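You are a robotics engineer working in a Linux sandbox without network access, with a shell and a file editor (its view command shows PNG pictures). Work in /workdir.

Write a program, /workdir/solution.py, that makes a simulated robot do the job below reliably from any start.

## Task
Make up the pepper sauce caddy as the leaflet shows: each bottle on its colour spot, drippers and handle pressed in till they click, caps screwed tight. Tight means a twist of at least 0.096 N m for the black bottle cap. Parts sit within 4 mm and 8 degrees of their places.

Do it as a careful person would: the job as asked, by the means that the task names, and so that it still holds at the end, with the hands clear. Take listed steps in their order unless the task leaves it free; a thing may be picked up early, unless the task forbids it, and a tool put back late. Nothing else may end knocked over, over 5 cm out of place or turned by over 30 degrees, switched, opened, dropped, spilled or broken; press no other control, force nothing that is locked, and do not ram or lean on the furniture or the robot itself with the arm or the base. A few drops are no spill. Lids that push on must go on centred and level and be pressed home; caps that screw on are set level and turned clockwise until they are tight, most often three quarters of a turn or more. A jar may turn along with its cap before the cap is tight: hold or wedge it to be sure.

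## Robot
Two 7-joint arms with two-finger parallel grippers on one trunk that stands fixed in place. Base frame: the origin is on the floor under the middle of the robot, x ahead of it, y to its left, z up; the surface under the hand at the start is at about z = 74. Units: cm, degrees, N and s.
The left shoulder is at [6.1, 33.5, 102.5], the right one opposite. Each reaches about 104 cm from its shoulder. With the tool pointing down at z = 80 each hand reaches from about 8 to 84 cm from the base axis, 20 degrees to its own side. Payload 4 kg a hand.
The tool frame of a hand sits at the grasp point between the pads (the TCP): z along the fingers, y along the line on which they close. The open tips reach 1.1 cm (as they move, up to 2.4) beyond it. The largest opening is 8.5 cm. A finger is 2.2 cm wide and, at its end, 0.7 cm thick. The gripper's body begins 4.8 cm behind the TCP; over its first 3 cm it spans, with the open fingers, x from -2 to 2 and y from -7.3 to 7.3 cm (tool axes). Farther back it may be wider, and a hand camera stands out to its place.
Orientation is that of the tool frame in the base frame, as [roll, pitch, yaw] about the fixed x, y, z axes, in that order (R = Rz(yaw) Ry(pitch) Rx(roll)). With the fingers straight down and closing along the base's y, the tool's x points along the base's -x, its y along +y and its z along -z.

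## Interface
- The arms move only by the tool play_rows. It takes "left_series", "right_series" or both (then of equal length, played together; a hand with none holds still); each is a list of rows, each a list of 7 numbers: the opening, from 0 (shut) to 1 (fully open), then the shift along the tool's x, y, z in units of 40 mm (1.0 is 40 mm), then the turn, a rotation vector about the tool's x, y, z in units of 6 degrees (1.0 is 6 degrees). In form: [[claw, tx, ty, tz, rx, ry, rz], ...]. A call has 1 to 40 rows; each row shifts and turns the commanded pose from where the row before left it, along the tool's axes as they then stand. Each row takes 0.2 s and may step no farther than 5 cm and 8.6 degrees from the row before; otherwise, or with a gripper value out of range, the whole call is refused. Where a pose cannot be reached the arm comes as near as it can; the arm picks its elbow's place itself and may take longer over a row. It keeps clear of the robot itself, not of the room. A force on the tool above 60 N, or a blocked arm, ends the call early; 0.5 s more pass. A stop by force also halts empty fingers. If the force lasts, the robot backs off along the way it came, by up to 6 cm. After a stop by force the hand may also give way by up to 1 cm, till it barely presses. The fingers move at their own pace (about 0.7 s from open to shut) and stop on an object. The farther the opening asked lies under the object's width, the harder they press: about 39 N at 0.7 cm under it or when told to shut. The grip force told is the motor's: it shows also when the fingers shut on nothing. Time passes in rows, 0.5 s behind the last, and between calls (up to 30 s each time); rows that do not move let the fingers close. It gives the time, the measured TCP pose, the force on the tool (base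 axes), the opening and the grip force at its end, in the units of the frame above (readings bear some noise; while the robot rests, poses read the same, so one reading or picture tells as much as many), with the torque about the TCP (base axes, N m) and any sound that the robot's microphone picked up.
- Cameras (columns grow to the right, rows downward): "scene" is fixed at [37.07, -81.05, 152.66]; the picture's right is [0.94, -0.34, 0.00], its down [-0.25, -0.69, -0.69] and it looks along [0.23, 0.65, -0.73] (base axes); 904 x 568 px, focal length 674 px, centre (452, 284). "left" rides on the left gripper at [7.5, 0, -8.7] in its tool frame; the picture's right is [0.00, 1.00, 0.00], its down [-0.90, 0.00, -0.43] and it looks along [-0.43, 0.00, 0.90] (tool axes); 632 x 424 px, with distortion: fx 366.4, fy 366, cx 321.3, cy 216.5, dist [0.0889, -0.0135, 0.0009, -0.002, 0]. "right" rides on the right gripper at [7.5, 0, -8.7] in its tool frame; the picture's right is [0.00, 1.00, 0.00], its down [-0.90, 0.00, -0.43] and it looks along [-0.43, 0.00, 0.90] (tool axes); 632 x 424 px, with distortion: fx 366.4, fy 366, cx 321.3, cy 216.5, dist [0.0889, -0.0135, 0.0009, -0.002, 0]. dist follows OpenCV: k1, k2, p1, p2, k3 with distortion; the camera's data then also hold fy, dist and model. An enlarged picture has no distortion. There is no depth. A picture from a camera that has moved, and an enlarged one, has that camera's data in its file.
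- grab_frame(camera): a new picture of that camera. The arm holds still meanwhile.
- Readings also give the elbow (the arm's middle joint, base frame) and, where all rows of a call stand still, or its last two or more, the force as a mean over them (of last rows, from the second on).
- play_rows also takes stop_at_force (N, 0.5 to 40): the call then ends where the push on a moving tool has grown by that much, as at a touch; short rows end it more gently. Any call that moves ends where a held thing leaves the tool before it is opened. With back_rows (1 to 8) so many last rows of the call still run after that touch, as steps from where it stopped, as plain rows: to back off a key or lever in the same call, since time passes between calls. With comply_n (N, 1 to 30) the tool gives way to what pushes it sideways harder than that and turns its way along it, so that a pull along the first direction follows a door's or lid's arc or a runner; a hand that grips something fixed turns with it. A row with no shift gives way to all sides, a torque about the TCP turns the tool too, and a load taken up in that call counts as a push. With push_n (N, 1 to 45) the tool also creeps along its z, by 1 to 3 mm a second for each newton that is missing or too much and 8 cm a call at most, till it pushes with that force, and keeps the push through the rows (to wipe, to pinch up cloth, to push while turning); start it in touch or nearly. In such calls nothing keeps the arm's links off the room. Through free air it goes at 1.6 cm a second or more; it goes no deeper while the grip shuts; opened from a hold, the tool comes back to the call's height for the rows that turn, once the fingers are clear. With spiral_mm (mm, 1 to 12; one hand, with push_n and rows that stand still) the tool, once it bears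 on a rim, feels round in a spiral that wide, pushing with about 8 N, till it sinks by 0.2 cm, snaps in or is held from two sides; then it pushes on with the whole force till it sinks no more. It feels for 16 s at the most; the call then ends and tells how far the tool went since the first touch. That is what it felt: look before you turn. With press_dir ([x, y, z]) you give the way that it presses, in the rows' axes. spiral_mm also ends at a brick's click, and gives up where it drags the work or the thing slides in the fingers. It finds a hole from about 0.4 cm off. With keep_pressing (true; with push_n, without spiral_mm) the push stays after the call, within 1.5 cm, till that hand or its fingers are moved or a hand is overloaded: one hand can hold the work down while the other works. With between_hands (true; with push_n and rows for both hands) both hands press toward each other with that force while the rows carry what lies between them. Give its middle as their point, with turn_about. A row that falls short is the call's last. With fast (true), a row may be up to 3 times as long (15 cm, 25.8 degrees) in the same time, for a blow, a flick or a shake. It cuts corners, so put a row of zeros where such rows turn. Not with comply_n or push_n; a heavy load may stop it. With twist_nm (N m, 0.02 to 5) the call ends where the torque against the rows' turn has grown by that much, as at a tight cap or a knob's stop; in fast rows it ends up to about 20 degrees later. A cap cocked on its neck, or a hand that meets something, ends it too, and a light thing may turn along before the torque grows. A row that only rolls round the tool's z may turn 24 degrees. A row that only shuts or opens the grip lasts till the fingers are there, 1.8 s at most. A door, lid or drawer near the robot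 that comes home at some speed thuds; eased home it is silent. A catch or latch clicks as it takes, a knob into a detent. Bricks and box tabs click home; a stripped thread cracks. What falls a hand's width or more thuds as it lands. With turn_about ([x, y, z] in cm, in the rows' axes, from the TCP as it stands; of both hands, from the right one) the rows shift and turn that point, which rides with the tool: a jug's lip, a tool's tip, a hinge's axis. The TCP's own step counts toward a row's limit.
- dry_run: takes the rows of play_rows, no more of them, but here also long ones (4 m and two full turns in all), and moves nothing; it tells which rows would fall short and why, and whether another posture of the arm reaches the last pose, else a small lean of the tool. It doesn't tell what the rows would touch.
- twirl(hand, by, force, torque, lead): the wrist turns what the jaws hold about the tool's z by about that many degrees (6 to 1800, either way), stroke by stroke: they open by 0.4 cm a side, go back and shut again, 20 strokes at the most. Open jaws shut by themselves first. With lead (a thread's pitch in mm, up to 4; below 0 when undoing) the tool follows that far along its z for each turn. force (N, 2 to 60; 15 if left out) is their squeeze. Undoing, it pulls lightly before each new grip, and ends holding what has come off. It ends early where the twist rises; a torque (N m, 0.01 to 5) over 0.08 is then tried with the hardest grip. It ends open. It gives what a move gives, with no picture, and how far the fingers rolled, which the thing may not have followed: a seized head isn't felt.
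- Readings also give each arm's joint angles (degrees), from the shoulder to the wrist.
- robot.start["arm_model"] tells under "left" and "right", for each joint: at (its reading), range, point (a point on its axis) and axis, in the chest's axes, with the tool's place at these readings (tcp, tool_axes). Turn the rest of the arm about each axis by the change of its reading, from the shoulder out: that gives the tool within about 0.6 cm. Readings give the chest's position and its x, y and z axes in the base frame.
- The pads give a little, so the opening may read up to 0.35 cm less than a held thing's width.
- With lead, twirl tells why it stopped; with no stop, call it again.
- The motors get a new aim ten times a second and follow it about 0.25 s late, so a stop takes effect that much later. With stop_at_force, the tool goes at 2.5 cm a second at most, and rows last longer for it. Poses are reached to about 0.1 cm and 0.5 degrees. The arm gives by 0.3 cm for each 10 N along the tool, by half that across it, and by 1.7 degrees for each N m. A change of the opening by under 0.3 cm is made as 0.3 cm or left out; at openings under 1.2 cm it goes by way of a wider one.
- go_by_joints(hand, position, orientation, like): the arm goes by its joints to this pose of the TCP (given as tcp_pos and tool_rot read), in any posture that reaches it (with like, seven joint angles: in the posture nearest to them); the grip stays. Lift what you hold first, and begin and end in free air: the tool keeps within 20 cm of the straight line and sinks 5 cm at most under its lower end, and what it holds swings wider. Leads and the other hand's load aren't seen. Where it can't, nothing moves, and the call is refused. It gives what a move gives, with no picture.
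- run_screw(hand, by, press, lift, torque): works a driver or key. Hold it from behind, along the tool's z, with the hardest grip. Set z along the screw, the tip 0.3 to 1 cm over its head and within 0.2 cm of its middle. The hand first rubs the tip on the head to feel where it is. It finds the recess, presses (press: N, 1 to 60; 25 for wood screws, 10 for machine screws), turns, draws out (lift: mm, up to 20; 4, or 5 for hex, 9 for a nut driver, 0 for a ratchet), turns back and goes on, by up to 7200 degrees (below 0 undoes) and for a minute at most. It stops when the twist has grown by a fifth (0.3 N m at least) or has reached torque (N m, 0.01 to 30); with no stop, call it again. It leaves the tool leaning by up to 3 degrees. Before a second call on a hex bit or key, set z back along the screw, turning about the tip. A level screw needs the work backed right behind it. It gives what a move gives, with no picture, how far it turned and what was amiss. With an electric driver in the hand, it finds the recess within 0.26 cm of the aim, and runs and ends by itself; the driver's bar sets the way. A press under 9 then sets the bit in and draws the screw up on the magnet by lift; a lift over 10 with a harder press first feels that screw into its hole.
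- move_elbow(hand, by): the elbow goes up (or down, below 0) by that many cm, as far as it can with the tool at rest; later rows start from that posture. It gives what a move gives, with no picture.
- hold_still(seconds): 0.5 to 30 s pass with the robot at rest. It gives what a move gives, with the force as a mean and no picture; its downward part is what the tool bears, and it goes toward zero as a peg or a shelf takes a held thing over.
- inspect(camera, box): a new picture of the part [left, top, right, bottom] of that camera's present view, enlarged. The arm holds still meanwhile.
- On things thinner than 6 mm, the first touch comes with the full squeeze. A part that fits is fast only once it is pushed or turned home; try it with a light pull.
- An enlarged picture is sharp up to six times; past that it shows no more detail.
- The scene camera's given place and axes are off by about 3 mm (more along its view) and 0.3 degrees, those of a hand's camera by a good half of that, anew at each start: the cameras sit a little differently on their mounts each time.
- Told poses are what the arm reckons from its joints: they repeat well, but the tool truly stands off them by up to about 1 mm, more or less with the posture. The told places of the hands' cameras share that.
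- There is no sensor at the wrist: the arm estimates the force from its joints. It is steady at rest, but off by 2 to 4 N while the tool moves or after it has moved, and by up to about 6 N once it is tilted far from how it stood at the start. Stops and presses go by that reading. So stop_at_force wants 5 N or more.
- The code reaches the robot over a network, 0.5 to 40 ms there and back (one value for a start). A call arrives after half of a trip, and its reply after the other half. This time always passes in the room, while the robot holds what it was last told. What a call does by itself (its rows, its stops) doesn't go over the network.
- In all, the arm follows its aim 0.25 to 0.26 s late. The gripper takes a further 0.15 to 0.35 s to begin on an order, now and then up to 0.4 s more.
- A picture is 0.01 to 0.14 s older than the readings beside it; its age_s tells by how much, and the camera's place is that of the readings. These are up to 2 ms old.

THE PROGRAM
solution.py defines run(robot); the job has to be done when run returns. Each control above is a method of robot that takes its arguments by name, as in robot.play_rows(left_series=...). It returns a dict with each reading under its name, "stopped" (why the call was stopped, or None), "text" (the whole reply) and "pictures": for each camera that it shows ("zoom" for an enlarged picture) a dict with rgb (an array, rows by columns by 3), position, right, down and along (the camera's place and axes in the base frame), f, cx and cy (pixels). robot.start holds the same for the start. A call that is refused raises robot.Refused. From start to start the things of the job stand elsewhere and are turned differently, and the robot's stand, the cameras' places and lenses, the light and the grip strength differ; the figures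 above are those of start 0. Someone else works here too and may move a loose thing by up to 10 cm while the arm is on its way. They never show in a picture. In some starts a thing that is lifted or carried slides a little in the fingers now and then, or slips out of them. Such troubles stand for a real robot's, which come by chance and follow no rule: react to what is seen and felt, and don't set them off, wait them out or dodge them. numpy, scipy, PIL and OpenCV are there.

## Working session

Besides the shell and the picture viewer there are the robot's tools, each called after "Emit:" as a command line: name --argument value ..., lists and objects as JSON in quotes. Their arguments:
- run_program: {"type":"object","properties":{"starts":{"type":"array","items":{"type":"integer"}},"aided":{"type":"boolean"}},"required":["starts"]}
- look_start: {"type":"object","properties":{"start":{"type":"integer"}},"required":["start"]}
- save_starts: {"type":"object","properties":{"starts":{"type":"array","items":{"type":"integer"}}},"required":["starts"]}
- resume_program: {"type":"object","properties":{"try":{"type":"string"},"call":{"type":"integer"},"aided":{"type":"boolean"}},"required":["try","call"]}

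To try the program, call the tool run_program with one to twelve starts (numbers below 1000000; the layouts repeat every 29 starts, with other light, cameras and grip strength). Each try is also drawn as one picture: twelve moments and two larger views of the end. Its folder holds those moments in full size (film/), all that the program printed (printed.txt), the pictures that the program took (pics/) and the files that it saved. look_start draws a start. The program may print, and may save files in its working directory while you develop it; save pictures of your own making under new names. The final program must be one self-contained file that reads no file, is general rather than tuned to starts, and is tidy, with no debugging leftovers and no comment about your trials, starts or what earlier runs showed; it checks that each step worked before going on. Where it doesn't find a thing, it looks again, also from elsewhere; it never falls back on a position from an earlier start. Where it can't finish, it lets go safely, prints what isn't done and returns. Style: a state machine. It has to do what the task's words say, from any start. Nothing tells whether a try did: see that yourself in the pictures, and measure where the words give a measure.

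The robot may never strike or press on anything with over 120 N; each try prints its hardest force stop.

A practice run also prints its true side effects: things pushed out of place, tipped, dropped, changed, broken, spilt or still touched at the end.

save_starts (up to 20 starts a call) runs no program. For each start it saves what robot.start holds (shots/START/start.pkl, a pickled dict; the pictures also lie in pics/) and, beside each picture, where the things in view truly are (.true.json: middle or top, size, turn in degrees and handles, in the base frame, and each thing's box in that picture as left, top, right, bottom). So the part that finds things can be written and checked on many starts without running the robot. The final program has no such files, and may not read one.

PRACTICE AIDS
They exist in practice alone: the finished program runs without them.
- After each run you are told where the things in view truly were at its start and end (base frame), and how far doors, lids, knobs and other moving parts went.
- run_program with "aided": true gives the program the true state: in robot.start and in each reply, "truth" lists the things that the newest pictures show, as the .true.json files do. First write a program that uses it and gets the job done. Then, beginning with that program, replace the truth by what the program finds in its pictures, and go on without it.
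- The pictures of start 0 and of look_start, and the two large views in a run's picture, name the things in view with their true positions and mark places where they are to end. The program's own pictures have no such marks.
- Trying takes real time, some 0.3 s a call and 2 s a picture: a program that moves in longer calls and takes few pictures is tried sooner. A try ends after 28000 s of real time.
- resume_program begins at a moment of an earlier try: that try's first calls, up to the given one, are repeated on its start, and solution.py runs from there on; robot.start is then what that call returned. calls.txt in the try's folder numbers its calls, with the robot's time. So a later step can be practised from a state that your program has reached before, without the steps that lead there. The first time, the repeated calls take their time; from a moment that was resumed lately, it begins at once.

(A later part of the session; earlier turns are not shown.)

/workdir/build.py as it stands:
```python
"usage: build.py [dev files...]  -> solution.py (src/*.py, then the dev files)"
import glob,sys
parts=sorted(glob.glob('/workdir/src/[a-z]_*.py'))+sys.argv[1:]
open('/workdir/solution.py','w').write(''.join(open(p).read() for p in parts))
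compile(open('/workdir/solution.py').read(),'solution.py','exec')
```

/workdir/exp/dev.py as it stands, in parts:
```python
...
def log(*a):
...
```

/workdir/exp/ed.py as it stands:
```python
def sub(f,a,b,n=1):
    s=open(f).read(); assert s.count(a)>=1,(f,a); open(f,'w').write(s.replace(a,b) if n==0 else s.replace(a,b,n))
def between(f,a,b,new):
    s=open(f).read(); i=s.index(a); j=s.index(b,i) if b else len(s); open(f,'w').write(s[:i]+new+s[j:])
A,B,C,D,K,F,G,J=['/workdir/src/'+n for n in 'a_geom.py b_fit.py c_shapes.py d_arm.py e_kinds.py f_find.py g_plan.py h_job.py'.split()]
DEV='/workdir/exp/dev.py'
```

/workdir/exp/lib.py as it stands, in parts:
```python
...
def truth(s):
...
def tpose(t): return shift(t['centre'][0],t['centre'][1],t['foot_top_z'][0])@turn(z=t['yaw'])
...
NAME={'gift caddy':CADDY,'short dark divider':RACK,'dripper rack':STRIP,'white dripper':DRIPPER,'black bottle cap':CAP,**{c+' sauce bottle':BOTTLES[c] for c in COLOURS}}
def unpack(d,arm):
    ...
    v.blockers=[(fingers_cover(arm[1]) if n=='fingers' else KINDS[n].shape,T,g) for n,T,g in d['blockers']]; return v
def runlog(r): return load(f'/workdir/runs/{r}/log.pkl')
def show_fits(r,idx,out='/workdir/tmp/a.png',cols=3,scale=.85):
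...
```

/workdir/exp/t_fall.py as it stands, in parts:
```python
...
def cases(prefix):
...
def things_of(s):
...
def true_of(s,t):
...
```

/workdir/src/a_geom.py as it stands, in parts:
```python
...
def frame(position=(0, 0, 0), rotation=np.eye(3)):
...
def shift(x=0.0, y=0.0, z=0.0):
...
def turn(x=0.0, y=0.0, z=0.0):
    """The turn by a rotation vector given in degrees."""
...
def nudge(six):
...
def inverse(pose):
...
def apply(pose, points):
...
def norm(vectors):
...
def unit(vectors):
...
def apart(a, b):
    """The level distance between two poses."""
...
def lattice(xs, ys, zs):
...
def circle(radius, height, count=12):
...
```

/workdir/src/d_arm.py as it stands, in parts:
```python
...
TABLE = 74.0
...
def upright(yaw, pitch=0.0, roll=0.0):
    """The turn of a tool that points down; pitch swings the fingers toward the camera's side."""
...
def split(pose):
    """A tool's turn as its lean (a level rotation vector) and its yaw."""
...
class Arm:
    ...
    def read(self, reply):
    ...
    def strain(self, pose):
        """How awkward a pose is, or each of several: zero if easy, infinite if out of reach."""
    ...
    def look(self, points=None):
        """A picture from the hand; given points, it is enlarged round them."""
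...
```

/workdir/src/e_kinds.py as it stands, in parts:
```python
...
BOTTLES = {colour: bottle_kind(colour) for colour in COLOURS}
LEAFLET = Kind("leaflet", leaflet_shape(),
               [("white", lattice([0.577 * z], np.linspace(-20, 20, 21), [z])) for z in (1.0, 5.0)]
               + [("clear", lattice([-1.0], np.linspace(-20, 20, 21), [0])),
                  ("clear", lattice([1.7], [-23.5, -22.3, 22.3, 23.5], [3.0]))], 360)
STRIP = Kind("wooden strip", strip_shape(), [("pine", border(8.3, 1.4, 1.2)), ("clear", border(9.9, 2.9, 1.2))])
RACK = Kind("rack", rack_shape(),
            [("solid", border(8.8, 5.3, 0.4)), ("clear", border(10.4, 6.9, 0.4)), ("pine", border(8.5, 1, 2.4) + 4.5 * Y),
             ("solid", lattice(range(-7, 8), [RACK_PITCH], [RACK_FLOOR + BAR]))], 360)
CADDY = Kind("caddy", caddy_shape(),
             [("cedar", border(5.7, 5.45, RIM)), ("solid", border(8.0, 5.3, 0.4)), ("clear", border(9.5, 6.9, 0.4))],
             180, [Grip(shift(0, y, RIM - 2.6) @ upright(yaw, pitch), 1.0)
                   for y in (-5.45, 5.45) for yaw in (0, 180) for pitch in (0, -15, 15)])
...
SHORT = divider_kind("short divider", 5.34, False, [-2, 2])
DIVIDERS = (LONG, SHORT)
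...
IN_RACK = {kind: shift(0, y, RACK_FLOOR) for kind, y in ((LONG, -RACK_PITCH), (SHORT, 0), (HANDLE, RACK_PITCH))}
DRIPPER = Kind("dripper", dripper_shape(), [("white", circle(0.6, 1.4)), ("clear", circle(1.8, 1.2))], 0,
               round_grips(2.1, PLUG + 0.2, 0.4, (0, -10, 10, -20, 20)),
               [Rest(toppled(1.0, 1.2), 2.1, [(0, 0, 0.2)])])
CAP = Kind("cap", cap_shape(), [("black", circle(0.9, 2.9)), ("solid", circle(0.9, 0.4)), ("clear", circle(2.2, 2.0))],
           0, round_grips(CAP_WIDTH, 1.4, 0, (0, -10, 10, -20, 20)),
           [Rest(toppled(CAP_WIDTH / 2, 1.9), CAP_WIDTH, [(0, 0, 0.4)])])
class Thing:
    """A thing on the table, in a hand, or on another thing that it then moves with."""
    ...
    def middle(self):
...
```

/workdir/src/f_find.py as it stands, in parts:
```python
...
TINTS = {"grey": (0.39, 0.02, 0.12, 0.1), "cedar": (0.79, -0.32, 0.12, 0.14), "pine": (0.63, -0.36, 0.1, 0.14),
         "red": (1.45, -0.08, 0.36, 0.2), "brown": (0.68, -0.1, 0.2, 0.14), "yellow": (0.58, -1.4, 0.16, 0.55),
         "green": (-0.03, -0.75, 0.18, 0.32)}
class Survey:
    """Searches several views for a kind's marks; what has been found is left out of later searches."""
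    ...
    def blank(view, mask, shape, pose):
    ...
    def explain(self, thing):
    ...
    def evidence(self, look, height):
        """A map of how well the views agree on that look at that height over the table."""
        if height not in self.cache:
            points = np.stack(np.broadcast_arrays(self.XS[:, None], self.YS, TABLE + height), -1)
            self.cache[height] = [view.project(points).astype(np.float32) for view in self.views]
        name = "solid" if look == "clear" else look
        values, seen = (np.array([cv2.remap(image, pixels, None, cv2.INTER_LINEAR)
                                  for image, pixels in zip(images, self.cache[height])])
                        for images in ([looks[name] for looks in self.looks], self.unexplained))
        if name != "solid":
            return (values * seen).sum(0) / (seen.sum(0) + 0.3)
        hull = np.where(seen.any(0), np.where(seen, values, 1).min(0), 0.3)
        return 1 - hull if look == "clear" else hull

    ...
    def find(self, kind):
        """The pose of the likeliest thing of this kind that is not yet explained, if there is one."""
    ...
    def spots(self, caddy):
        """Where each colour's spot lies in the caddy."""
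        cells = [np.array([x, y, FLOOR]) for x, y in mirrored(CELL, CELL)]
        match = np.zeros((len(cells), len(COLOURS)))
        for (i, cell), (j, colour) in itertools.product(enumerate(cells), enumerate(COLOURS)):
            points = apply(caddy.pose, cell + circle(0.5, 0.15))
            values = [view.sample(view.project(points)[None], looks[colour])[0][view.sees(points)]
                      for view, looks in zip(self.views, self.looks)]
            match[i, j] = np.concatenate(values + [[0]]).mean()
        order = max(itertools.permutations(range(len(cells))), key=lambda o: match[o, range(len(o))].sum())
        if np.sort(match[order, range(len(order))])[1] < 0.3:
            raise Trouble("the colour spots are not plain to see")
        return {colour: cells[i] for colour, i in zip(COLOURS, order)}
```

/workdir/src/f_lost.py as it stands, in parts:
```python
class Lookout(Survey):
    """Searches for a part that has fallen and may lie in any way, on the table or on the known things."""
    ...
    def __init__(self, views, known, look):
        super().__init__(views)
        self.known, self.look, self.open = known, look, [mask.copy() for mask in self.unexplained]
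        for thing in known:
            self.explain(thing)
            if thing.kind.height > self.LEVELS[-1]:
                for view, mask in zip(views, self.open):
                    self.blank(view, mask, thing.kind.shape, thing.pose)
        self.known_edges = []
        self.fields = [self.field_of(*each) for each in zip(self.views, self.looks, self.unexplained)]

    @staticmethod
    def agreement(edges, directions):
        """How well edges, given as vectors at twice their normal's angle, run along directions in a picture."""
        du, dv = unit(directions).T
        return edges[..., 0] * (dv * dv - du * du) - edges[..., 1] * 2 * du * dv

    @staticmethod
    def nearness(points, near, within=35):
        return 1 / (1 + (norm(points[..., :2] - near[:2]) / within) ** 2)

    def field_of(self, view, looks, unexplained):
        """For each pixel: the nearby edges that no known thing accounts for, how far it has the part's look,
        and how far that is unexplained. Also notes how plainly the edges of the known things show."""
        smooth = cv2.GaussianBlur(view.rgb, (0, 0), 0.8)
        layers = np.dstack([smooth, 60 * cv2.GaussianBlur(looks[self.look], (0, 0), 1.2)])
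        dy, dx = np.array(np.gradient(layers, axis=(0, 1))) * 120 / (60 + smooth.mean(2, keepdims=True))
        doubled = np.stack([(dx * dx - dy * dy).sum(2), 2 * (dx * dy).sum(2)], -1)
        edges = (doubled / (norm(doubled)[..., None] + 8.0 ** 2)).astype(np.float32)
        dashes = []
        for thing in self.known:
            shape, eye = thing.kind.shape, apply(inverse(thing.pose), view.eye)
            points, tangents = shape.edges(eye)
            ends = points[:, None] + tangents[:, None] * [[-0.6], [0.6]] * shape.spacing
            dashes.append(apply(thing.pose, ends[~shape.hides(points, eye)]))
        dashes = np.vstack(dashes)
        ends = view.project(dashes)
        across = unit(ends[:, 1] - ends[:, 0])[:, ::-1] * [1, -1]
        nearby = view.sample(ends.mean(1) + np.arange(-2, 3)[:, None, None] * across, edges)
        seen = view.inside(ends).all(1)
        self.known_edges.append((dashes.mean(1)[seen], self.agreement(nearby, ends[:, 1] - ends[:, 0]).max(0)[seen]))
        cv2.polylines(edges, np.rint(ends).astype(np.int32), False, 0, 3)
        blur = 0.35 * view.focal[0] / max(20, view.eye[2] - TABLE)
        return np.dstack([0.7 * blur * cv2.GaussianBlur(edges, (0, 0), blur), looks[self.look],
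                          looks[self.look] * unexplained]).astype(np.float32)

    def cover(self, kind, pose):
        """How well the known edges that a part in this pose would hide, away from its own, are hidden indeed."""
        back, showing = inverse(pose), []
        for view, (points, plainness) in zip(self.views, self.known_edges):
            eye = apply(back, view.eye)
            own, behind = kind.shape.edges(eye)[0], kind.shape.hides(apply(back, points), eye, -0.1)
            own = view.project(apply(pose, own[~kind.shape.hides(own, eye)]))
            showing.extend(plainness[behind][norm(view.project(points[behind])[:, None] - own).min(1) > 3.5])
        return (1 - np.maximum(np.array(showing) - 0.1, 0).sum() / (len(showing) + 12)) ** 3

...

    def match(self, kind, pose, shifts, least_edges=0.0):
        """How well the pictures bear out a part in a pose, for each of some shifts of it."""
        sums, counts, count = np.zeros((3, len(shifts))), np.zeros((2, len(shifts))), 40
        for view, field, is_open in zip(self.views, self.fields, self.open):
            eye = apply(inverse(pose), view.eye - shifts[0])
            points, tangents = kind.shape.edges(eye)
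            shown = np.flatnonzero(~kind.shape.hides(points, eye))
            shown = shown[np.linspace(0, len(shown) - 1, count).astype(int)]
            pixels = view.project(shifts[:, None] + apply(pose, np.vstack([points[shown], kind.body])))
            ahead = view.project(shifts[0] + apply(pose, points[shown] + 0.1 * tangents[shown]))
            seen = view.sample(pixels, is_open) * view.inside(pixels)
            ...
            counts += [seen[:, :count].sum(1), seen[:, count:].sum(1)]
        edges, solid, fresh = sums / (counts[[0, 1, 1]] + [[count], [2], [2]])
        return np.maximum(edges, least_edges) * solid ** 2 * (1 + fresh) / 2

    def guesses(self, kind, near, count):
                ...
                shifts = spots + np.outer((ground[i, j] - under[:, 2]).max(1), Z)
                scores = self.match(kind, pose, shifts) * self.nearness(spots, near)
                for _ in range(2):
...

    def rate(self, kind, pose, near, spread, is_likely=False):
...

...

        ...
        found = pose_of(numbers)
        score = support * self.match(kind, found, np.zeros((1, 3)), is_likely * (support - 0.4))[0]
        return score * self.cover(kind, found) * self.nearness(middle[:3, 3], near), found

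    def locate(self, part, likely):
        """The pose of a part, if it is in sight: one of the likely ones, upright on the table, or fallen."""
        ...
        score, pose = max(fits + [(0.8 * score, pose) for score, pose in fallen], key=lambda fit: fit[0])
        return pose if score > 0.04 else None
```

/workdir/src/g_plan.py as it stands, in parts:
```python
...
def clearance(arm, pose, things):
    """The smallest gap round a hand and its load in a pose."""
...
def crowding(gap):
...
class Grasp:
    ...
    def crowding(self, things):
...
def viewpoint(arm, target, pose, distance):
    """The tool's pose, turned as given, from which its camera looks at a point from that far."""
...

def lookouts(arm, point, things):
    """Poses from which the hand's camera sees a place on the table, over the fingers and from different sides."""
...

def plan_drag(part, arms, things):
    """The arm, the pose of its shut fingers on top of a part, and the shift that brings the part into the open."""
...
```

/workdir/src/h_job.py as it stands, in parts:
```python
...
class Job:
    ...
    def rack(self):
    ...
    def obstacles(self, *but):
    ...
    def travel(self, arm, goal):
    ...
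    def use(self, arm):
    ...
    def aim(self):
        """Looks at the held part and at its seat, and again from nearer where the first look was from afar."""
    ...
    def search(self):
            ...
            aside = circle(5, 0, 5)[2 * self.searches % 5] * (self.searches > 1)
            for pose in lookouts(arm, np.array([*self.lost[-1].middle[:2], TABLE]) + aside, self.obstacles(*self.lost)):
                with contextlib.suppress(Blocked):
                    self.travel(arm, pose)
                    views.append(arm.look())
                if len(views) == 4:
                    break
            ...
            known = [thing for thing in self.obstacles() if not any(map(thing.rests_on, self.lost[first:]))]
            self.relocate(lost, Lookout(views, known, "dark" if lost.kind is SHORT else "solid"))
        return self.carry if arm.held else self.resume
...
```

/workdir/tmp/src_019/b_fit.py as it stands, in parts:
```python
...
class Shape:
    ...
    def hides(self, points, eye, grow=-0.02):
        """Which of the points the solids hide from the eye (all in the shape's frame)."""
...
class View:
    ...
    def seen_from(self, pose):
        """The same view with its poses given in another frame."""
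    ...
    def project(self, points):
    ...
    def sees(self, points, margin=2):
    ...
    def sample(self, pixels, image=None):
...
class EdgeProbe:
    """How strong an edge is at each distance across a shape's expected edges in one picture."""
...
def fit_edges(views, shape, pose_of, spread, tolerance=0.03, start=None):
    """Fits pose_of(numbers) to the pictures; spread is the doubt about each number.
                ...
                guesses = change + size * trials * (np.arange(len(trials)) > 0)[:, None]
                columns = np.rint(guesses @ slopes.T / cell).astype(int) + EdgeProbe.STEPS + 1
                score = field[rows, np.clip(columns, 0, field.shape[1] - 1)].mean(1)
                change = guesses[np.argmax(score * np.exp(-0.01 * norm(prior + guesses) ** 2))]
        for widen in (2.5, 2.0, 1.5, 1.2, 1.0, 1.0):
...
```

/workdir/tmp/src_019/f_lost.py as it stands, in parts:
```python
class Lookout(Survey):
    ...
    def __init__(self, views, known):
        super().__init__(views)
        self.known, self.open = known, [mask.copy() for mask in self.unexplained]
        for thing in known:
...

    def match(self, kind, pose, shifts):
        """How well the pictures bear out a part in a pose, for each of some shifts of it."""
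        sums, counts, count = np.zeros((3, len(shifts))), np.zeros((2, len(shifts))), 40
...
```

```bash
cd /workdir && sed -i 's/return pose if score > 0.04 else None/return pose if score > 0.03 else None/' src/f_lost.py && ls -d runs/01[4678]* | tr '\n' ' '; (timeout 560 python3 exp/t_fall2.py 014_start29 014_start30 014_start31 014_start32 014_start33 > tmp/o1 2>&1 & timeout 560 python3 exp/t_fall2.py 014_start34 014_start35 014_start36 014_start38 014_start39 016 > tmp/o2 2>&1; wait); cut -c1-120 tmp/o1 tmp/o2
```

```text
runs/014_start29 runs/014_start30 runs/014_start31 runs/014_start32 runs/014_start33 runs/014_start34 runs/014_start35 runs/014_start36 runs/014_start38 runs/014_start39 runs/016_start11 runs/016_start13 runs/016_start14 runs/016_start2 runs/016_start3 runs/016_start8 runs/017_start11 runs/018_start11 start29 0 long divider 17s tilt 0 -> 0.33 t1 cover 0.88 first 0.05(0.3) right 0.05 wrong 0.01
start29 1 brown bottle 18s tilt 90 -> 0.22 t89 cover 0.71 first 0.03(3.1) right 0.12 wrong 0.07
start30 0 short divider 16s tilt 114 -> 0.12 t114 cover 1.00 first 0.00(9.2) right 0.24 wrong 0.04
start30 1 brown bottle 18s tilt 90 -> 0.16 t91 cover 0.64 first 0.09(0.2) right 0.09 wrong 0.08
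start31 0 long divider 18s tilt 114 -> 0.40 t127 cover 0.91 first 0.00(3.1) right 0.15 wrong 0.07
start31 1 brown bottle 20s tilt 0 -> 0.09 t0 cover 1.00 first 0.26(0.1) right 0.27 wrong 0.00
start32 0 short divider 16s tilt 0 -> none first 0.01(0.3) right 0.01 wrong 0.01
start32 1 brown bottle 28s tilt 0 -> 0.24 t0 cover 1.00 first 0.17(0.2) right 0.19 wrong 0.00
start33 0 long divider 17s tilt 0 -> none first 0.03(0.2) right 0.03 wrong 0.01
start33 1 brown bottle 16s tilt 90 -> 0.19 t91 cover 1.00 first 0.11(0.2) right 0.14 wrong 0.09
start34 0 long divider 18s tilt 121 -> 0.21 t121 cover 0.89 first 0.00(2.3) right 0.17 wrong 0.03
start34 1 brown bottle 19s tilt 0 -> 0.09 t0 cover 1.00 first 0.20(0.1) right 0.21 wrong 0.00
start35 0 long divider 18s tilt 0 -> 0.18 t1 cover 0.81 first 0.05(0.2) right 0.05 wrong 0.03
start35 1 brown bottle 20s tilt 90 -> 0.20 t90 cover 1.00 first 0.20(0.2) right 0.20 wrong 0.15
start36 0 long divider 18s tilt 123 -> 0.16 t123 cover 0.88 first 0.00(2.3) right 0.21 wrong 0.04
start36 1 brown bottle 19s tilt 0 -> 0.19 t0 cover 0.94 first 0.18(0.2) right 0.20 wrong 0.00
start38 0 long divider 18s tilt 0 -> 0.34 t0 cover 0.62 first 0.04(0.3) right 0.04 wrong 0.01
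start38 1 brown bottle 17s tilt 90 -> 0.18 t90 cover 1.00 first 0.06(4.2) right 0.19 wrong 0.13
start39 0 short divider 17s tilt 90 -> 0.27 t89 cover 0.97 first 0.00(4.9) right 0.08 wrong 0.01
start39 1 brown bottle 21s tilt 0 -> 0.11 t0 cover 1.00 first 0.23(0.1) right 0.26 wrong 0.00
```

```bash
cd /workdir && cat > exp/t_v.py <<'E'
exec(open('/workdir/exp/t_fall.py').read())
for pre in ['014','019_start0','019_start2','019_start3','019_start4','019_start7']:
  for n,(r,i,s) in enumerate(cases(pre)):
    ts=things_of(s); t=ts[s['lost'][-1]]; tr=true_of(s,t)
    if t.kind not in DIVIDERS or pre!='014' and n>1: continue
    views=[unpack(*v) for v in s['views']]; rack=[x for x in ts if x.kind is RACK][0]
    L=Lookout(views,[x for x in ts if x is not t],'dark' if t.kind is SHORT else 'solid')
    pose=rack.pose@IN_RACK[t.kind]; middle = shift(*apply(pose, t.kind.middle)); po=lambda n: middle @ nudge(n) @ inverse(middle) @ pose
    nn,sup,_=fit_edges(L.views,t.kind.shape,po,[0.3, 0.3, 0.15, 1.5, 1.5, 2],.06); f=po(nn)
    # edges over the rails only
    top=copy.copy(t.kind.shape); k=top.points[:,2]>2.0; top.points,top.tangents=top.points[k],top.tangents[k]
    _,sup2,_=fit_edges(L.views,top,po,[0.3, 0.3, 0.15, 1.5, 1.5, 2],.06)
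    print(r,t.kind.name[:5],'IN ' if norm(apply(f,t.kind.middle)-tr['centre'])<.6 else 'out',f"sup {sup:.2f} top {sup2:.2f} cover {L.cover(t.kind,f):.2f} match {L.match(t.kind,f,np.zeros((1,3)))[0]:.2f} look {L.match(t.kind,f,np.zeros((1,3)),1)[0]:.2f}")
E
python3 exp/t_v.py
```

```text
014_start29 long  IN  sup 0.61 top 0.63 cover 0.88 match 0.05 look 0.47
014_start30 short out sup 0.49 top 0.48 cover 0.12 match 0.00 look 0.00
014_start31 long  out sup 0.40 top 0.41 cover 0.14 match 0.02 look 0.47
014_start32 short IN  sup 0.56 top 0.57 cover 0.27 match 0.08 look 0.41
014_start33 long  IN  sup 0.63 top 0.64 cover 0.41 match 0.06 look 0.47
014_start34 long  out sup 0.39 top 0.38 cover 0.03 match 0.08 look 0.47
014_start35 long  IN  sup 0.62 top 0.61 cover 0.81 match 0.04 look 0.47
014_start36 long  out sup 0.45 top 0.44 cover 0.06 match 0.08 look 0.47
014_start38 long  IN  sup 0.60 top 0.61 cover 0.62 match 0.08 look 0.47
014_start39 short out sup 0.39 top 0.39 cover 0.09 match 0.01 look 0.04
019_start0 short out sup 0.57 top 0.57 cover 0.10 match 0.03 look 0.15
019_start0 short out sup 0.90 top 0.88 cover 1.00 match 0.19 look 0.38
019_start2 short out sup 0.30 top 0.35 cover 0.26 match 0.05 look 0.21
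019_start2 short out sup 0.52 top 0.46 cover 0.06 match 0.02 look 0.07
019_start3 long  IN  sup 0.73 top 0.73 cover 0.83 match 0.08 look 0.47
019_start3 short out sup 0.69 top 0.64 cover 1.00 match 0.03 look 0.13
019_start4 long  out sup 0.42 top 0.43 cover 0.82 match 0.08 look 0.47
019_start4 long  out sup 0.47 top 0.47 cover 1.00 match 0.01 look 0.47
019_start7 short out sup 0.40 top 0.39 cover 1.00 match 0.02 look 0.10
019_start7 short out sup 0.55 top 0.62 cover 0.42 match 0.01 look 0.04
```

```bash
cd /workdir && cat > tmp/e1.py <<'E'
exec(open('/workdir/exp/ed.py').read())
L='/workdir/src/f_lost.py'
sub(L,'''    def match(self, kind, pose, shifts, least_edges=0.0):
        """How well the pictures bear out a part in a pose, for each of some shifts of it."""''','''    def match(self, kind, pose, shifts):
        """How well the pictures bear out a part's edges and its look in a pose, for each of some shifts of it."""''')
sub(L,'''        edges, solid, fresh = sums''','''        edges, look, fresh = sums''')
sub(L,'''        return np.maximum(edges, least_edges) * solid ** 2 * (1 + fresh) / 2''','''        return np.array([edges, look ** 2 * (1 + fresh) / 2])''')
sub(L,'''self.match(kind, pose, shifts) * self.nearness''','''self.match(kind, pose, shifts).prod(0) * self.nearness''')
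sub(L,'''        score = support * self.match(kind, found, np.zeros((1, 3)), is_likely * (support - 0.4))[0]
''','''        edges, look = self.match(kind, found, np.zeros((1, 3)))[:, 0]
        score = look * max(support * edges, is_likely * 2 * (support - 0.42))
''')
sub(L,'+ 12)) ** 3','+ 12)) ** 2')
between(G,'def lookouts','def plan_drag','''def lookouts(arms, point, things):
    """Hands and poses from which a place on the table is seen, over the fingers and from different sides."""
    def cost(arm, pose):
        if arm.strain(pose) == np.inf:
            return np.inf
        eye = (pose @ arm.camera)[:3, 3]
        hidden = [t.kind.shape.hides(apply(inverse(t.pose), point + circle(3, 0.5)), apply(inverse(t.pose), eye))
                  for t in things]
        return (arm.strain(pose) + crowding(clearance(arm, pose, things) - 2) + 4 * np.any(hidden, 0).mean()
                + norm(eye - point) / 10 + 5 * (arm is not arms[0]))

    options = [(arm, viewpoint(arm, point + 5 * (pose @ arm.camera)[:3, 1], pose, distance))
               for arm in arms for yaw in range(0, 360, 20) for distance in (36, 44, 52)
               for pose in ([turn(z=yaw) @ frame(rotation=arm.aim[:3, :3])] if arm.held else
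                            [upright(yaw, pitch) for pitch in range(-15, 46, 15)])]
    costs = np.array([cost(*option) for option in options])
    sights = unit(np.array([(pose @ arm.camera)[:3, 3] for arm, pose in options]) - point)
    for _ in range(8):
        best = costs.argmin()
        if costs[best] < np.inf:
            yield options[best]
        unlike = norm(sights - sights[best])
        costs += np.where(unlike < 0.15, np.inf, 6 * np.exp(-(unlike / 0.4) ** 2))


''')
sub(J,'''            for pose in lookouts(arm, np.array([*self.lost[-1].middle[:2], TABLE]) + aside, self.obstacles(*self.lost)):
                with contextlib.suppress(Blocked):
                    self.travel(arm, pose)
                    views.append(arm.look())
''','''            hands = [arm] + [other for other in self.arms if other is not arm and not arm.held]
            for hand, pose in lookouts(hands, [*self.lost[-1].middle[:2], TABLE] + aside, self.obstacles(*self.lost)):
                with contextlib.suppress(Blocked):
                    self.use(hand)
                    self.travel(hand, pose)
                    views.append(hand.look())
''')
E
python3 tmp/e1.py; cat exp/sim.py | head -60; cat exp/fake.py | head -40
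```

```text
"planner harness: jobs from logged snapshots, with perfect execution"
exec(open('/workdir/exp/t_fall.py').read())
import time
class R:
    class Refused(Exception): pass
WARN=[]
def follow(a,path,**o):
    for p,q in zip([a.aim]+path,path):
        d=inverse(p)@q; assert norm(d[:3,3])<5 and norm(rotation_vector(d))<8.6,(norm(d[:3,3]),norm(rotation_vector(d)))
    tw=np.array([a.posture(p) for p in path])
    if tw[:,0].max()>a.reach+.6 or tw[:,3].max()>115 or tw[:,3].min()<8 or tw[:,0].min()<30 or (np.abs(tw[min(2,len(tw)-1):,4]).max()>160): WARN.append(f"!path s{tw[:,0].min():.0f}-{tw[:,0].max():.0f} b{tw[:,3].min():.0f}-{tw[:,3].max():.0f} t{np.abs(tw[:,4]).max():.0f}")
    a.aim=a.pose=path[-1]; a.joints=[0,20,0,80,0,80,-a.roll_sense*a.posture(a.pose)[4]]
    a.clicks+=("push_n" in o); a.twist+=.1; a.stopped=None; a.width=a.opening if not a.held else a.held_width; return True
Arm.can_follow=lambda a,p:True; Arm.follow=follow; Arm.unwind=lambda a,p:None; Arm.calibrate=lambda a:None; Arm.twist=0; Arm.look=lambda a,p=None:None; Arm.call=lambda *a,**k:None
def so(a,w): a.opening=w; a.width=max(w,JOB[0].grasp.width if JOB[0].grasp else 0)
Arm.set_opening=so
Job.sight=lambda j,t,s,p=None:(1,t.pose); Job.sight_load=lambda j,w=0:(1,j.arm.held.local)
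Job.search=lambda j:j.carry if j.arm.held else j.resume
JOB=[None]; _ST={}
def job_of(snap,s=0):
    if s not in _ST: _ST[s]=start(s)
    r=R(); r.start=_ST[s]; j=JOB[0]=Job(r); j.things=things_of(dict(state=snap))
    def back(v):
        t,x=v
        return j.things[x] if t=='thing' else KINDS[x] if t=='kind' else np.array(x) if t=='array' else x
    for d in snap['steps']:
        st=Step('',None); st.__dict__.update({k:back(v) for k,v in d.items()}); j.steps.append(st)
    for a in j.arms:
        x,y,yaw,pitch,dist=PARKED; a.aim=a.pose=viewpoint(a,(x,a.outward*y,TABLE),upright(a.outward*yaw,pitch),dist); a.joints=[0,20,0,80,0,80,-a.roll_sense*a.posture(a.pose)[4]]
    return j
def play(j,quiet=True):
    "runs till the first real step is done; gives (done, story)"
    story=[]; n=sum(not s.is_detour for s in j.steps); state=j.plan; WARN.clear()
    while state and sum(not s.is_detour for s in j.steps)==n and state not in (j.finish,j.give_up,j.report):
        try:
            name=state.__name__; t=time.time(); state=state()
            if name=='plan' and state.__name__=='approach':
                g=j.grasp; sp=j.seat_pose()
                story.append(f"{g.arm.side[0]}{lean(g.thing.pose@g.grip):.0f}>{lean(sp@g.grip):.0f}"+("=" if not j.step.is_detour else "R" if j.step.base else "U" if sp[2,2]>.9 else "L")+f"({time.time()-t:.0f}s)")
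            if name=='drag': story.append('drag')
        except Trouble as e:
            story.append(f"[{str(e)[:22]}]")
            with contextlib.redirect_stdout(None): state=j.recover(e)
        story+=WARN; WARN.clear()
    return sum(not s.is_detour for s in j.steps)<n,story
"kinematic dry run of the planner on true layouts (no pictures, no physics)"
exec(open('/workdir/exp/lib.py').read())
import time
NAME={'gift caddy':CADDY,'short dark divider':RACK,'dripper rack':STRIP,'white dripper':DRIPPER,'black bottle cap':CAP,**{c+' sauce bottle':BOTTLES[c] for c in COLOURS}}
LEAF={0:(86,-21,16),1:(89,-17,-5),2:(88,-2,17),3:(83,-7,-12),4:(87,-6,6),5:(87,-14,-3),6:(86,-15,13),7:(79,-16,-6),9:(93,-8,-1),11:(83,-2,-15),12:(84,-4,-11),13:(90,6,3)}
class R: 
    class Refused(Exception): pass
ROWS=[0]
def follow(a,path,**o):
    ROWS[0]+=len(path)+2.5
    for p,q in zip([a.aim]+path,path):
        d=inverse(p)@q; assert norm(d[:3,3])<5 and norm(rotation_vector(d))<8.6,(norm(d[:3,3]),norm(rotation_vector(d)))
    tw=[a.posture(p) for p in path]
    if max(t[0] for t in tw)>a.reach+.6 or max(t[3] for t in tw)>113 or (max(abs(t[4]) for t in tw[2:]+[tw[-1]])>150 and ROWS[0]>130): print('   ! path',np.abs(tw).max(0))
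    a.aim=a.pose=path[-1]; a.joints=[0,20,0,80,0,80,-a.roll_sense*a.posture(a.pose)[4]]
    a.clicks+=("push_n" in o); a.twist+=.1; a.stopped=None; a.width=a.opening if not a.held else a.held_width; return "twist_nm" not in o
Arm.can_follow=lambda a,p:True; Arm.follow=follow; Arm.unwind=lambda a,p:None; Arm.calibrate=lambda a:None; Arm.twist=0; Arm.look=lambda a,p=None:None; Arm.call=lambda *a,**k:None
def so(a,w): a.opening=w; a.width=max(w,J.grasp.width)
Arm.set_opening=so
Job.sight=lambda j,t,s,p=None:(1,t.pose); Job.sight_load=lambda j,w=0:(1,j.arm.held.local)
class Survey:
    def __init__(s,v): pass
    def explain(s,t): pass
    def find(s,k):
        if k is LEAFLET: x,y,a=LEAF.get(S,(88,-10,0)); return shift(x,y,74)@turn(z=a)
        for t in TR:
            if NAME.get(t['name']) is k: TR.remove(t); p=tpose(t); p[2,3]=74; return p
        if k is STRIP: return shift(65,-37,74)@turn(z=90)
    def spots(s,c): return {k:np.array([a*2.7,b*2.7,.8]) for k,(a,b) in dict(green=(-1,1),brown=(1,1),red=(-1,-1),yellow=(1,-1)).items()}
op=Job.plan
def plan(j):
    t=time.time(); r=op(j)
    if j.steps:
        g=j.grasp; OUT.append(f"{j.step.kind.name[:3]}:{g.arm.side[0]}{lean(g.grip):.0f}/{g.strain():.1f}/{g.crowding(j.obstacles()):.1f}"+(f"({time.time()-t:.0f}s)" if time.time()-t>3 else '')+(f"->{j.seat[:2,3]}" if j.step.kind is CADDY else ''))
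    return r
Job.plan=plan
for S in map(int,sys.argv[1:]):
    r=R(); r.start=start(S); TR=survey_views(S)[1] if S in SURV else truth(S); OUT=[]; ROWS[0]=0
    J=Job(r); t0=time.time(); J.run(); print(S,' '.join(OUT),f'rows {ROWS[0]*.2:.0f}s cpu {time.time()-t0:.0f}')
```

```bash
cd /workdir && cat > exp/t_mem.py <<'E'
import resource
def mem(t): print(t, resource.getrusage(resource.RUSAGE_SELF).ru_maxrss//1024,'MB',flush=True)
mem('start')
exec(open('/workdir/exp/t_fall.py').read())
mem('loaded')
L=runlog('019_start7'); S=L['surveys']; del L
mem('log')
views=[unpack(*v) for v in S[0]['views']]
sv=Survey(views)
for kind in [LEAFLET, CADDY, RACK, STRIP, *list(BOTTLES.values())[::-1]] + [CAP] * 4 + [DRIPPER] * 4:
    p=sv.find(kind); sv.explain(Thing(kind,p))
mem('survey %d'%len(views)); print({k:v.dtype for k,v in sv.looks[0].items()}); del sv
s=max(S[1:],key=lambda s:len(s['views'])); views=[unpack(*v) for v in s['views']]; ts=things_of(s); t=ts[s['lost'][-1]]
Lk=Lookout(views,[x for x in ts if x is not t],'dark'); Lk.locate(t,[])
mem('lookout %d'%len(views))
E
python3 exp/t_mem.py; free -m
```

```text
start 10 MB
loaded 96 MB
log 118 MB
survey 10 399 MB
{'grey': dtype('float32'), 'cedar': dtype('float32'), 'pine': dtype('float32'), 'red': dtype('float32'), 'brown': dtype('float32'), 'yellow': dtype('float32'), 'green': dtype('float32'), 'solid': dtype('float32'), 'dark': dtype('float32'), 'white': dtype('float32'), 'black': dtype('float32')}
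lookout 8 499 MB
               total        used        free      shared  buff/cache   available
Mem:            3984         318        3180          13         710        3666
Swap:              0           0           0
```

```bash
cd /workdir && cat > tmp/e1.py <<'E'
exec(open('/workdir/exp/ed.py').read())
L='/workdir/src/f_lost.py'
between(F,'class Survey:','    @staticmethod\n    def blank','''def tones_of(view):
    """For each pixel, measured against the table: log red / green, log blue / green and log brightness."""
    top = lattice(np.arange(30, 85, 1.5), np.arange(-55, 55, 1.5), [TABLE])
    table = np.median(view.sample(view.project(top[view.sees(top)])[None])[0], 0)
    ratio = np.log((cv2.GaussianBlur(view.rgb, (0, 0), 0.8) + 4) / (table + 4))
    return ratio[..., 0] - ratio[..., 1], ratio[..., 2] - ratio[..., 1], ratio.mean(2)


def likeness(tones, look):
    """How well each pixel matches a look."""
    red, blue, light = tones
    if look == "solid":
        return np.clip(np.maximum((np.hypot(red, blue) - 0.1) / 0.15, (-0.7 - light) / 0.3), 0, 1)
    if look == "dark wood":
        return likeness(tones, "solid") * np.clip(np.maximum((-0.4 - light) / 0.5, (blue + 0.28) / 0.12), 0, 1)
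    if look == "white":
        return likeness(tones, "grey") * np.clip((light + 0.05) / 0.25, 0, 1)
    if look == "black":
        return np.maximum(likeness(tones, "grey") * np.clip(-light / 0.3, 0, 1), np.clip((-0.9 - light) / 0.3, 0, 1))
    a, b, da, db = TINTS[look]
    return np.exp(-(((red - a) / da) ** 2 + ((blue - b) / db) ** 2) ** 2 / 6)


class Survey:
    """Searches several views for a kind's marks; what has been found is left out of later searches."""

    STEP = 0.4
    XS, YS = np.arange(24, 100, STEP), np.arange(-64, 64, STEP)

    def __init__(self, views):
        self.views = [view.seen_from(np.eye(4)) for view in views]
        self.tones = [tones_of(view) for view in views]
        self.unexplained = [np.ones(view.rgb.shape[:2], np.uint8) for view in views]
        for view, mask in zip(views, self.unexplained):
            for shape, pose, _ in view.blockers:
                self.blank(view, mask, shape, pose)

''')
between(F,'        if height not in self.cache:','        if name != "solid":','''        points = np.stack(np.broadcast_arrays(self.XS[:, None], self.YS, TABLE + height), -1)
        name, maps = "solid" if look == "clear" else look, []
        for view, tones, mask in zip(self.views, self.tones, self.unexplained):
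            pixels = view.project(points).astype(np.float32)
            maps.append([cv2.remap(image, pixels, None, cv2.INTER_LINEAR) for image in (likeness(tones, name), mask)])
        values, seen = np.moveaxis(maps, 1, 0)
''')
sub(F,'''looks[colour])[0][view.sees(points)]
                      for view, looks in zip(self.views, self.looks)]''','''likeness(tones, colour))[0][view.sees(points)]
                      for view, tones in zip(self.views, self.tones)]''')
sub(L,'''        self.known, self.look, self.open = known, look, [mask''','''        self.known, self.open = known, [mask''')
sub(L,'''        self.fields = [self.field_of(*each) for each in zip(self.views, self.looks, self.unexplained)]''','''        self.fields = [self.field_of(view, likeness(tones, look), mask)
                       for view, tones, mask in zip(self.views, self.tones, self.unexplained)]''')
sub(L,'def field_of(self, view, looks, unexplained)','def field_of(self, view, alike, unexplained)')
sub(L,'cv2.GaussianBlur(looks[self.look], (0, 0), 1.2)','cv2.GaussianBlur(alike, (0, 0), 1.2)')
sub(L,'''        return np.dstack([0.7 * blur * cv2.GaussianBlur(edges, (0, 0), blur), looks[self.look],
                          looks[self.look] * unexplained]).astype(np.float32)''','''        nearby = 0.7 * blur * cv2.GaussianBlur(edges, (0, 0), blur)
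        return np.dstack([nearby, alike, alike * unexplained]).astype(np.float32)''')
sub(L,'''        nearby = view.sample(ends.mean(1)''','''        beside = view.sample(ends.mean(1)''')
sub(L,'self.agreement(nearby, ends','self.agreement(beside, ends')
sub(J,'"dark" if','"dark wood" if')
E
python3 tmp/e1.py; sed -i "s/'dark'/'dark wood'/" exp/t_mem.py exp/t_fall2.py; sed -i 's/; print({k:v.dtype.*items()})//' exp/t_mem.py; time python3 exp/t_mem.py; ls exp
```

```text
start 10 MB
loaded 96 MB
log 118 MB
survey 10 295 MB
lookout 8 417 MB
base.py
bias.py
caps.py
data.py
dev.py
dims.py
drop.py
drops1.py
e1.py
e2.py
e3.py
ed.py
fake.py
lib.py
s1.py
short.py
sim.py
slides.py
t_dry.py
t_fall.py
t_fall2.py
t_find.py
t_load.py
t_mem.py
t_stand.py
t_survey.py
t_v.py
tq.py
vis0.py
real	0m35.198s
user	0m41.777s
sys	0m0.447s
```

```bash
cd /workdir && cat > tmp/e1.py <<'E'
exec(open('/workdir/exp/ed.py').read())
sub(B,'''                columns = np.rint(guesses @ slopes.T / cell).astype(int) + EdgeProbe.STEPS + 1
                score = field[rows, np.clip(columns, 0, field.shape[1] - 1)].mean(1)
''','''                columns = (np.rint(some @ slopes.T / cell).astype(int) + EdgeProbe.STEPS + 1
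                           for some in np.split(guesses, 15))
                score = np.concatenate([field[rows, np.clip(at, 0, field.shape[1] - 1)].mean(1) for at in columns])
''')
E
python3 tmp/e1.py; time python3 exp/t_mem.py; cat exp/t_survey.py | head -20
```

```text
start 10 MB
loaded 96 MB
log 118 MB
survey 10 201 MB
lookout 8 419 MB
exec(open('/workdir/exp/lib.py').read())
import time
class R: pass
for r in sys.argv[1:]:
    s=int(r.split('start')[1]); rob=R(); rob.start=start(s); J=Job(rob); t0=time.time()
    vs=[unpack(*v) for v in runlog(r)['survey']]
    for v in vs: v.blockers=v.blockers[:1]
    Arm.look=lambda a,p=None: vs.pop(0); Job.take_post=lambda *a:None
    try: J.survey()
    except Trouble as e: print(e)
    tr=survey_views(s)[1] if s in SURV else truth(s); o=[]
    for th in J.things:
        k=th.kind; p=th.pose; T=[tpose(t) for t in tr if NAME.get(t['name']) is k]
        if T:
            t=min(T,key=lambda t:apart(t,p)); o.append(f"{k.name[:3]} {apart(t,p):.1f}"+(f",{wrap(heading(t)-heading(p),k.period):.0f}" if k.period else ''))
        elif k is LEAFLET: o.append(f'leaf {p[:2,3]} {heading(p):.0f}')
    print(r,' '.join(o),[(st.name[:3],*np.sign(st.seat[:2,3]).astype(int).tolist()) for st in J.steps if st.kind.period==90],round(heading(J.all_of(CADDY)[0].pose)),f'{time.time()-t0:.0f}s')
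real	0m36.052s
user	0m37.953s
sys	0m0.529s
```

```bash
cd /workdir && cat > tmp/e1.py <<'E'
exec(open('/workdir/exp/ed.py').read())
between(B,'        beyond = [np.abs(points - (low','    def clouds','''        boxes = (np.abs(points - (low + high) / 2) - (high - low) / 2 for low, high in self.boxes)
        drums = (np.stack([norm(points[..., :2]) - radius,
                           np.abs(points[..., 2] - (bottom + top) / 2) - (top - bottom) / 2], -1)
                 for radius, bottom, top in self.drums + self.glass)
        return functools.reduce(np.minimum, (norm(np.maximum(beyond, 0)) + np.minimum(beyond.max(-1), 0)
                                             for beyond in itertools.chain(boxes, drums)))

''')
E
python3 tmp/e1.py; python3 exp/t_mem.py
cat > exp/t_survey.py <<'E'
exec(open('/workdir/exp/lib.py').read())
import time,os
for d in sorted(sum([glob.glob(f'/workdir/runs/{p}*') for p in sys.argv[1:]],[])):
    r=os.path.basename(d)
    if not os.path.exists(d+'/log.pkl'): continue
    s=runlog(r)['surveys'][0]; sv=Survey([unpack(*v) for v in s['views']]); tr=list(truth(int(r.split('start')[1])%29)); o=[]; t0=time.time()
    for k in [LEAFLET, CADDY, RACK, STRIP, *list(BOTTLES.values())[::-1]] + [CAP] * 4 + [DRIPPER] * 4:
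        p=sv.find(k)
        if p is None: o.append('NONE '+k.name); continue
        sv.explain(Thing(k,p)); T=[tpose(t) for t in tr if NAME.get(t['name']) is k]
        if k is CADDY: c=Thing(k,p)
        if T: t=min(T,key=lambda t:apart(t,p)); o.append(f"{k.name[:2]}{apart(t,p):.1f}")
    print(r,' '.join(o),[tuple(np.sign(v[:2]).astype(int).tolist()) for v in sv.spots(c).values()],f'{time.time()-t0:.0f}s',flush=True)
E
python3 exp/t_survey.py 016
```

```text
start 10 MB
loaded 96 MB
log 118 MB
survey 10 201 MB
lookout 8 258 MB
016_start11 ca0.1 ra0.1 wo0.0 re0.1 ye0.0 gr0.1 br0.2 ca0.2 ca0.1 ca0.1 ca0.2 dr0.1 dr0.0 dr0.1 dr32.7 [(-1, -1), (1, -1), (-1, 1), (1, 1)] 13s
016_start13 ca0.1 ra0.2 re0.3 ye0.3 gr0.2 br0.2 ca0.2 ca0.1 ca0.2 ca0.2 dr0.1 dr0.2 dr0.3 dr0.3 [(1, 1), (-1, 1), (1, -1), (-1, -1)] 13s
016_start14 ca0.1 ra0.1 re0.1 ye0.1 gr0.1 br0.1 ca0.2 ca0.1 ca0.1 ca0.1 dr0.1 dr0.0 dr0.0 dr0.0 [(1, 1), (-1, 1), (1, -1), (-1, -1)] 13s
016_start2 ca0.1 ra0.1 re0.1 ye0.1 gr0.1 br0.2 ca0.1 ca0.1 ca0.0 ca0.1 dr0.0 dr0.1 dr0.1 dr0.1 [(-1, -1), (1, -1), (-1, 1), (1, 1)] 13s
016_start3 ca0.1 ra0.0 re0.1 ye0.1 gr0.0 br0.1 ca0.1 ca0.2 ca0.1 ca0.2 dr0.0 dr0.2 dr0.4 dr0.3 [(-1, -1), (1, -1), (-1, 1), (1, 1)] 12s
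016_start8 ca0.1 ra0.1 re0.0 ye0.0 gr0.1 br0.0 ca0.1 ca0.0 ca0.1 ca0.0 dr0.0 dr0.1 dr0.1 dr0.1 [(-1, -1), (1, -1), (-1, 1), (1, 1)] 13s
```

```bash
cd /workdir && python3 exp/fake.py 0 5 2>&1 | cut -c1-400; python3 build.py exp/dev.py && python3 -m pyflakes solution.py 2>&1 | head
```

```text
0 cad:l0/0.0/0.0->[ 42. -10.] lon:l0/0.6/0.4 sho:l0/0.1/2.2 bro:l12/0.3/0.0 gre:l0/0.0/0.0 yel:l0/0.0/0.0 red:l0/0.0/0.0 dri:r0/0.0/0.0 dri:r0/0.0/0.1 dri:r10/0.2/0.0 dri:r10/0.3/0.0 cap:r0/0.0/0.0 cap:r0/0.2/0.0 cap:r0/0.0/0.0 cap:r0/0.3/0.0 han:l20/1.3/0.0 rows 477s cpu 7
5 cad:l15/0.7/0.0->[44. -8.] lon:l10/0.3/0.5 sho:l0/0.2/2.2 bro:l0/0.0/0.0 gre:l0/0.0/0.0 yel:l0/0.0/0.0 red:l0/0.1/0.0 dri:l10/0.2/0.0 dri:r0/0.0/0.0 dri:r0/0.3/0.0 dri:r0/0.4/0.0 cap:r0/0.0/0.0 cap:r0/0.0/0.0 cap:r0/1.1/0.0 cap:r10/0.8/0.0 han:l20/1.7/0.0 rows 475s cpu 7
python3.13: No module named pyflakes
```

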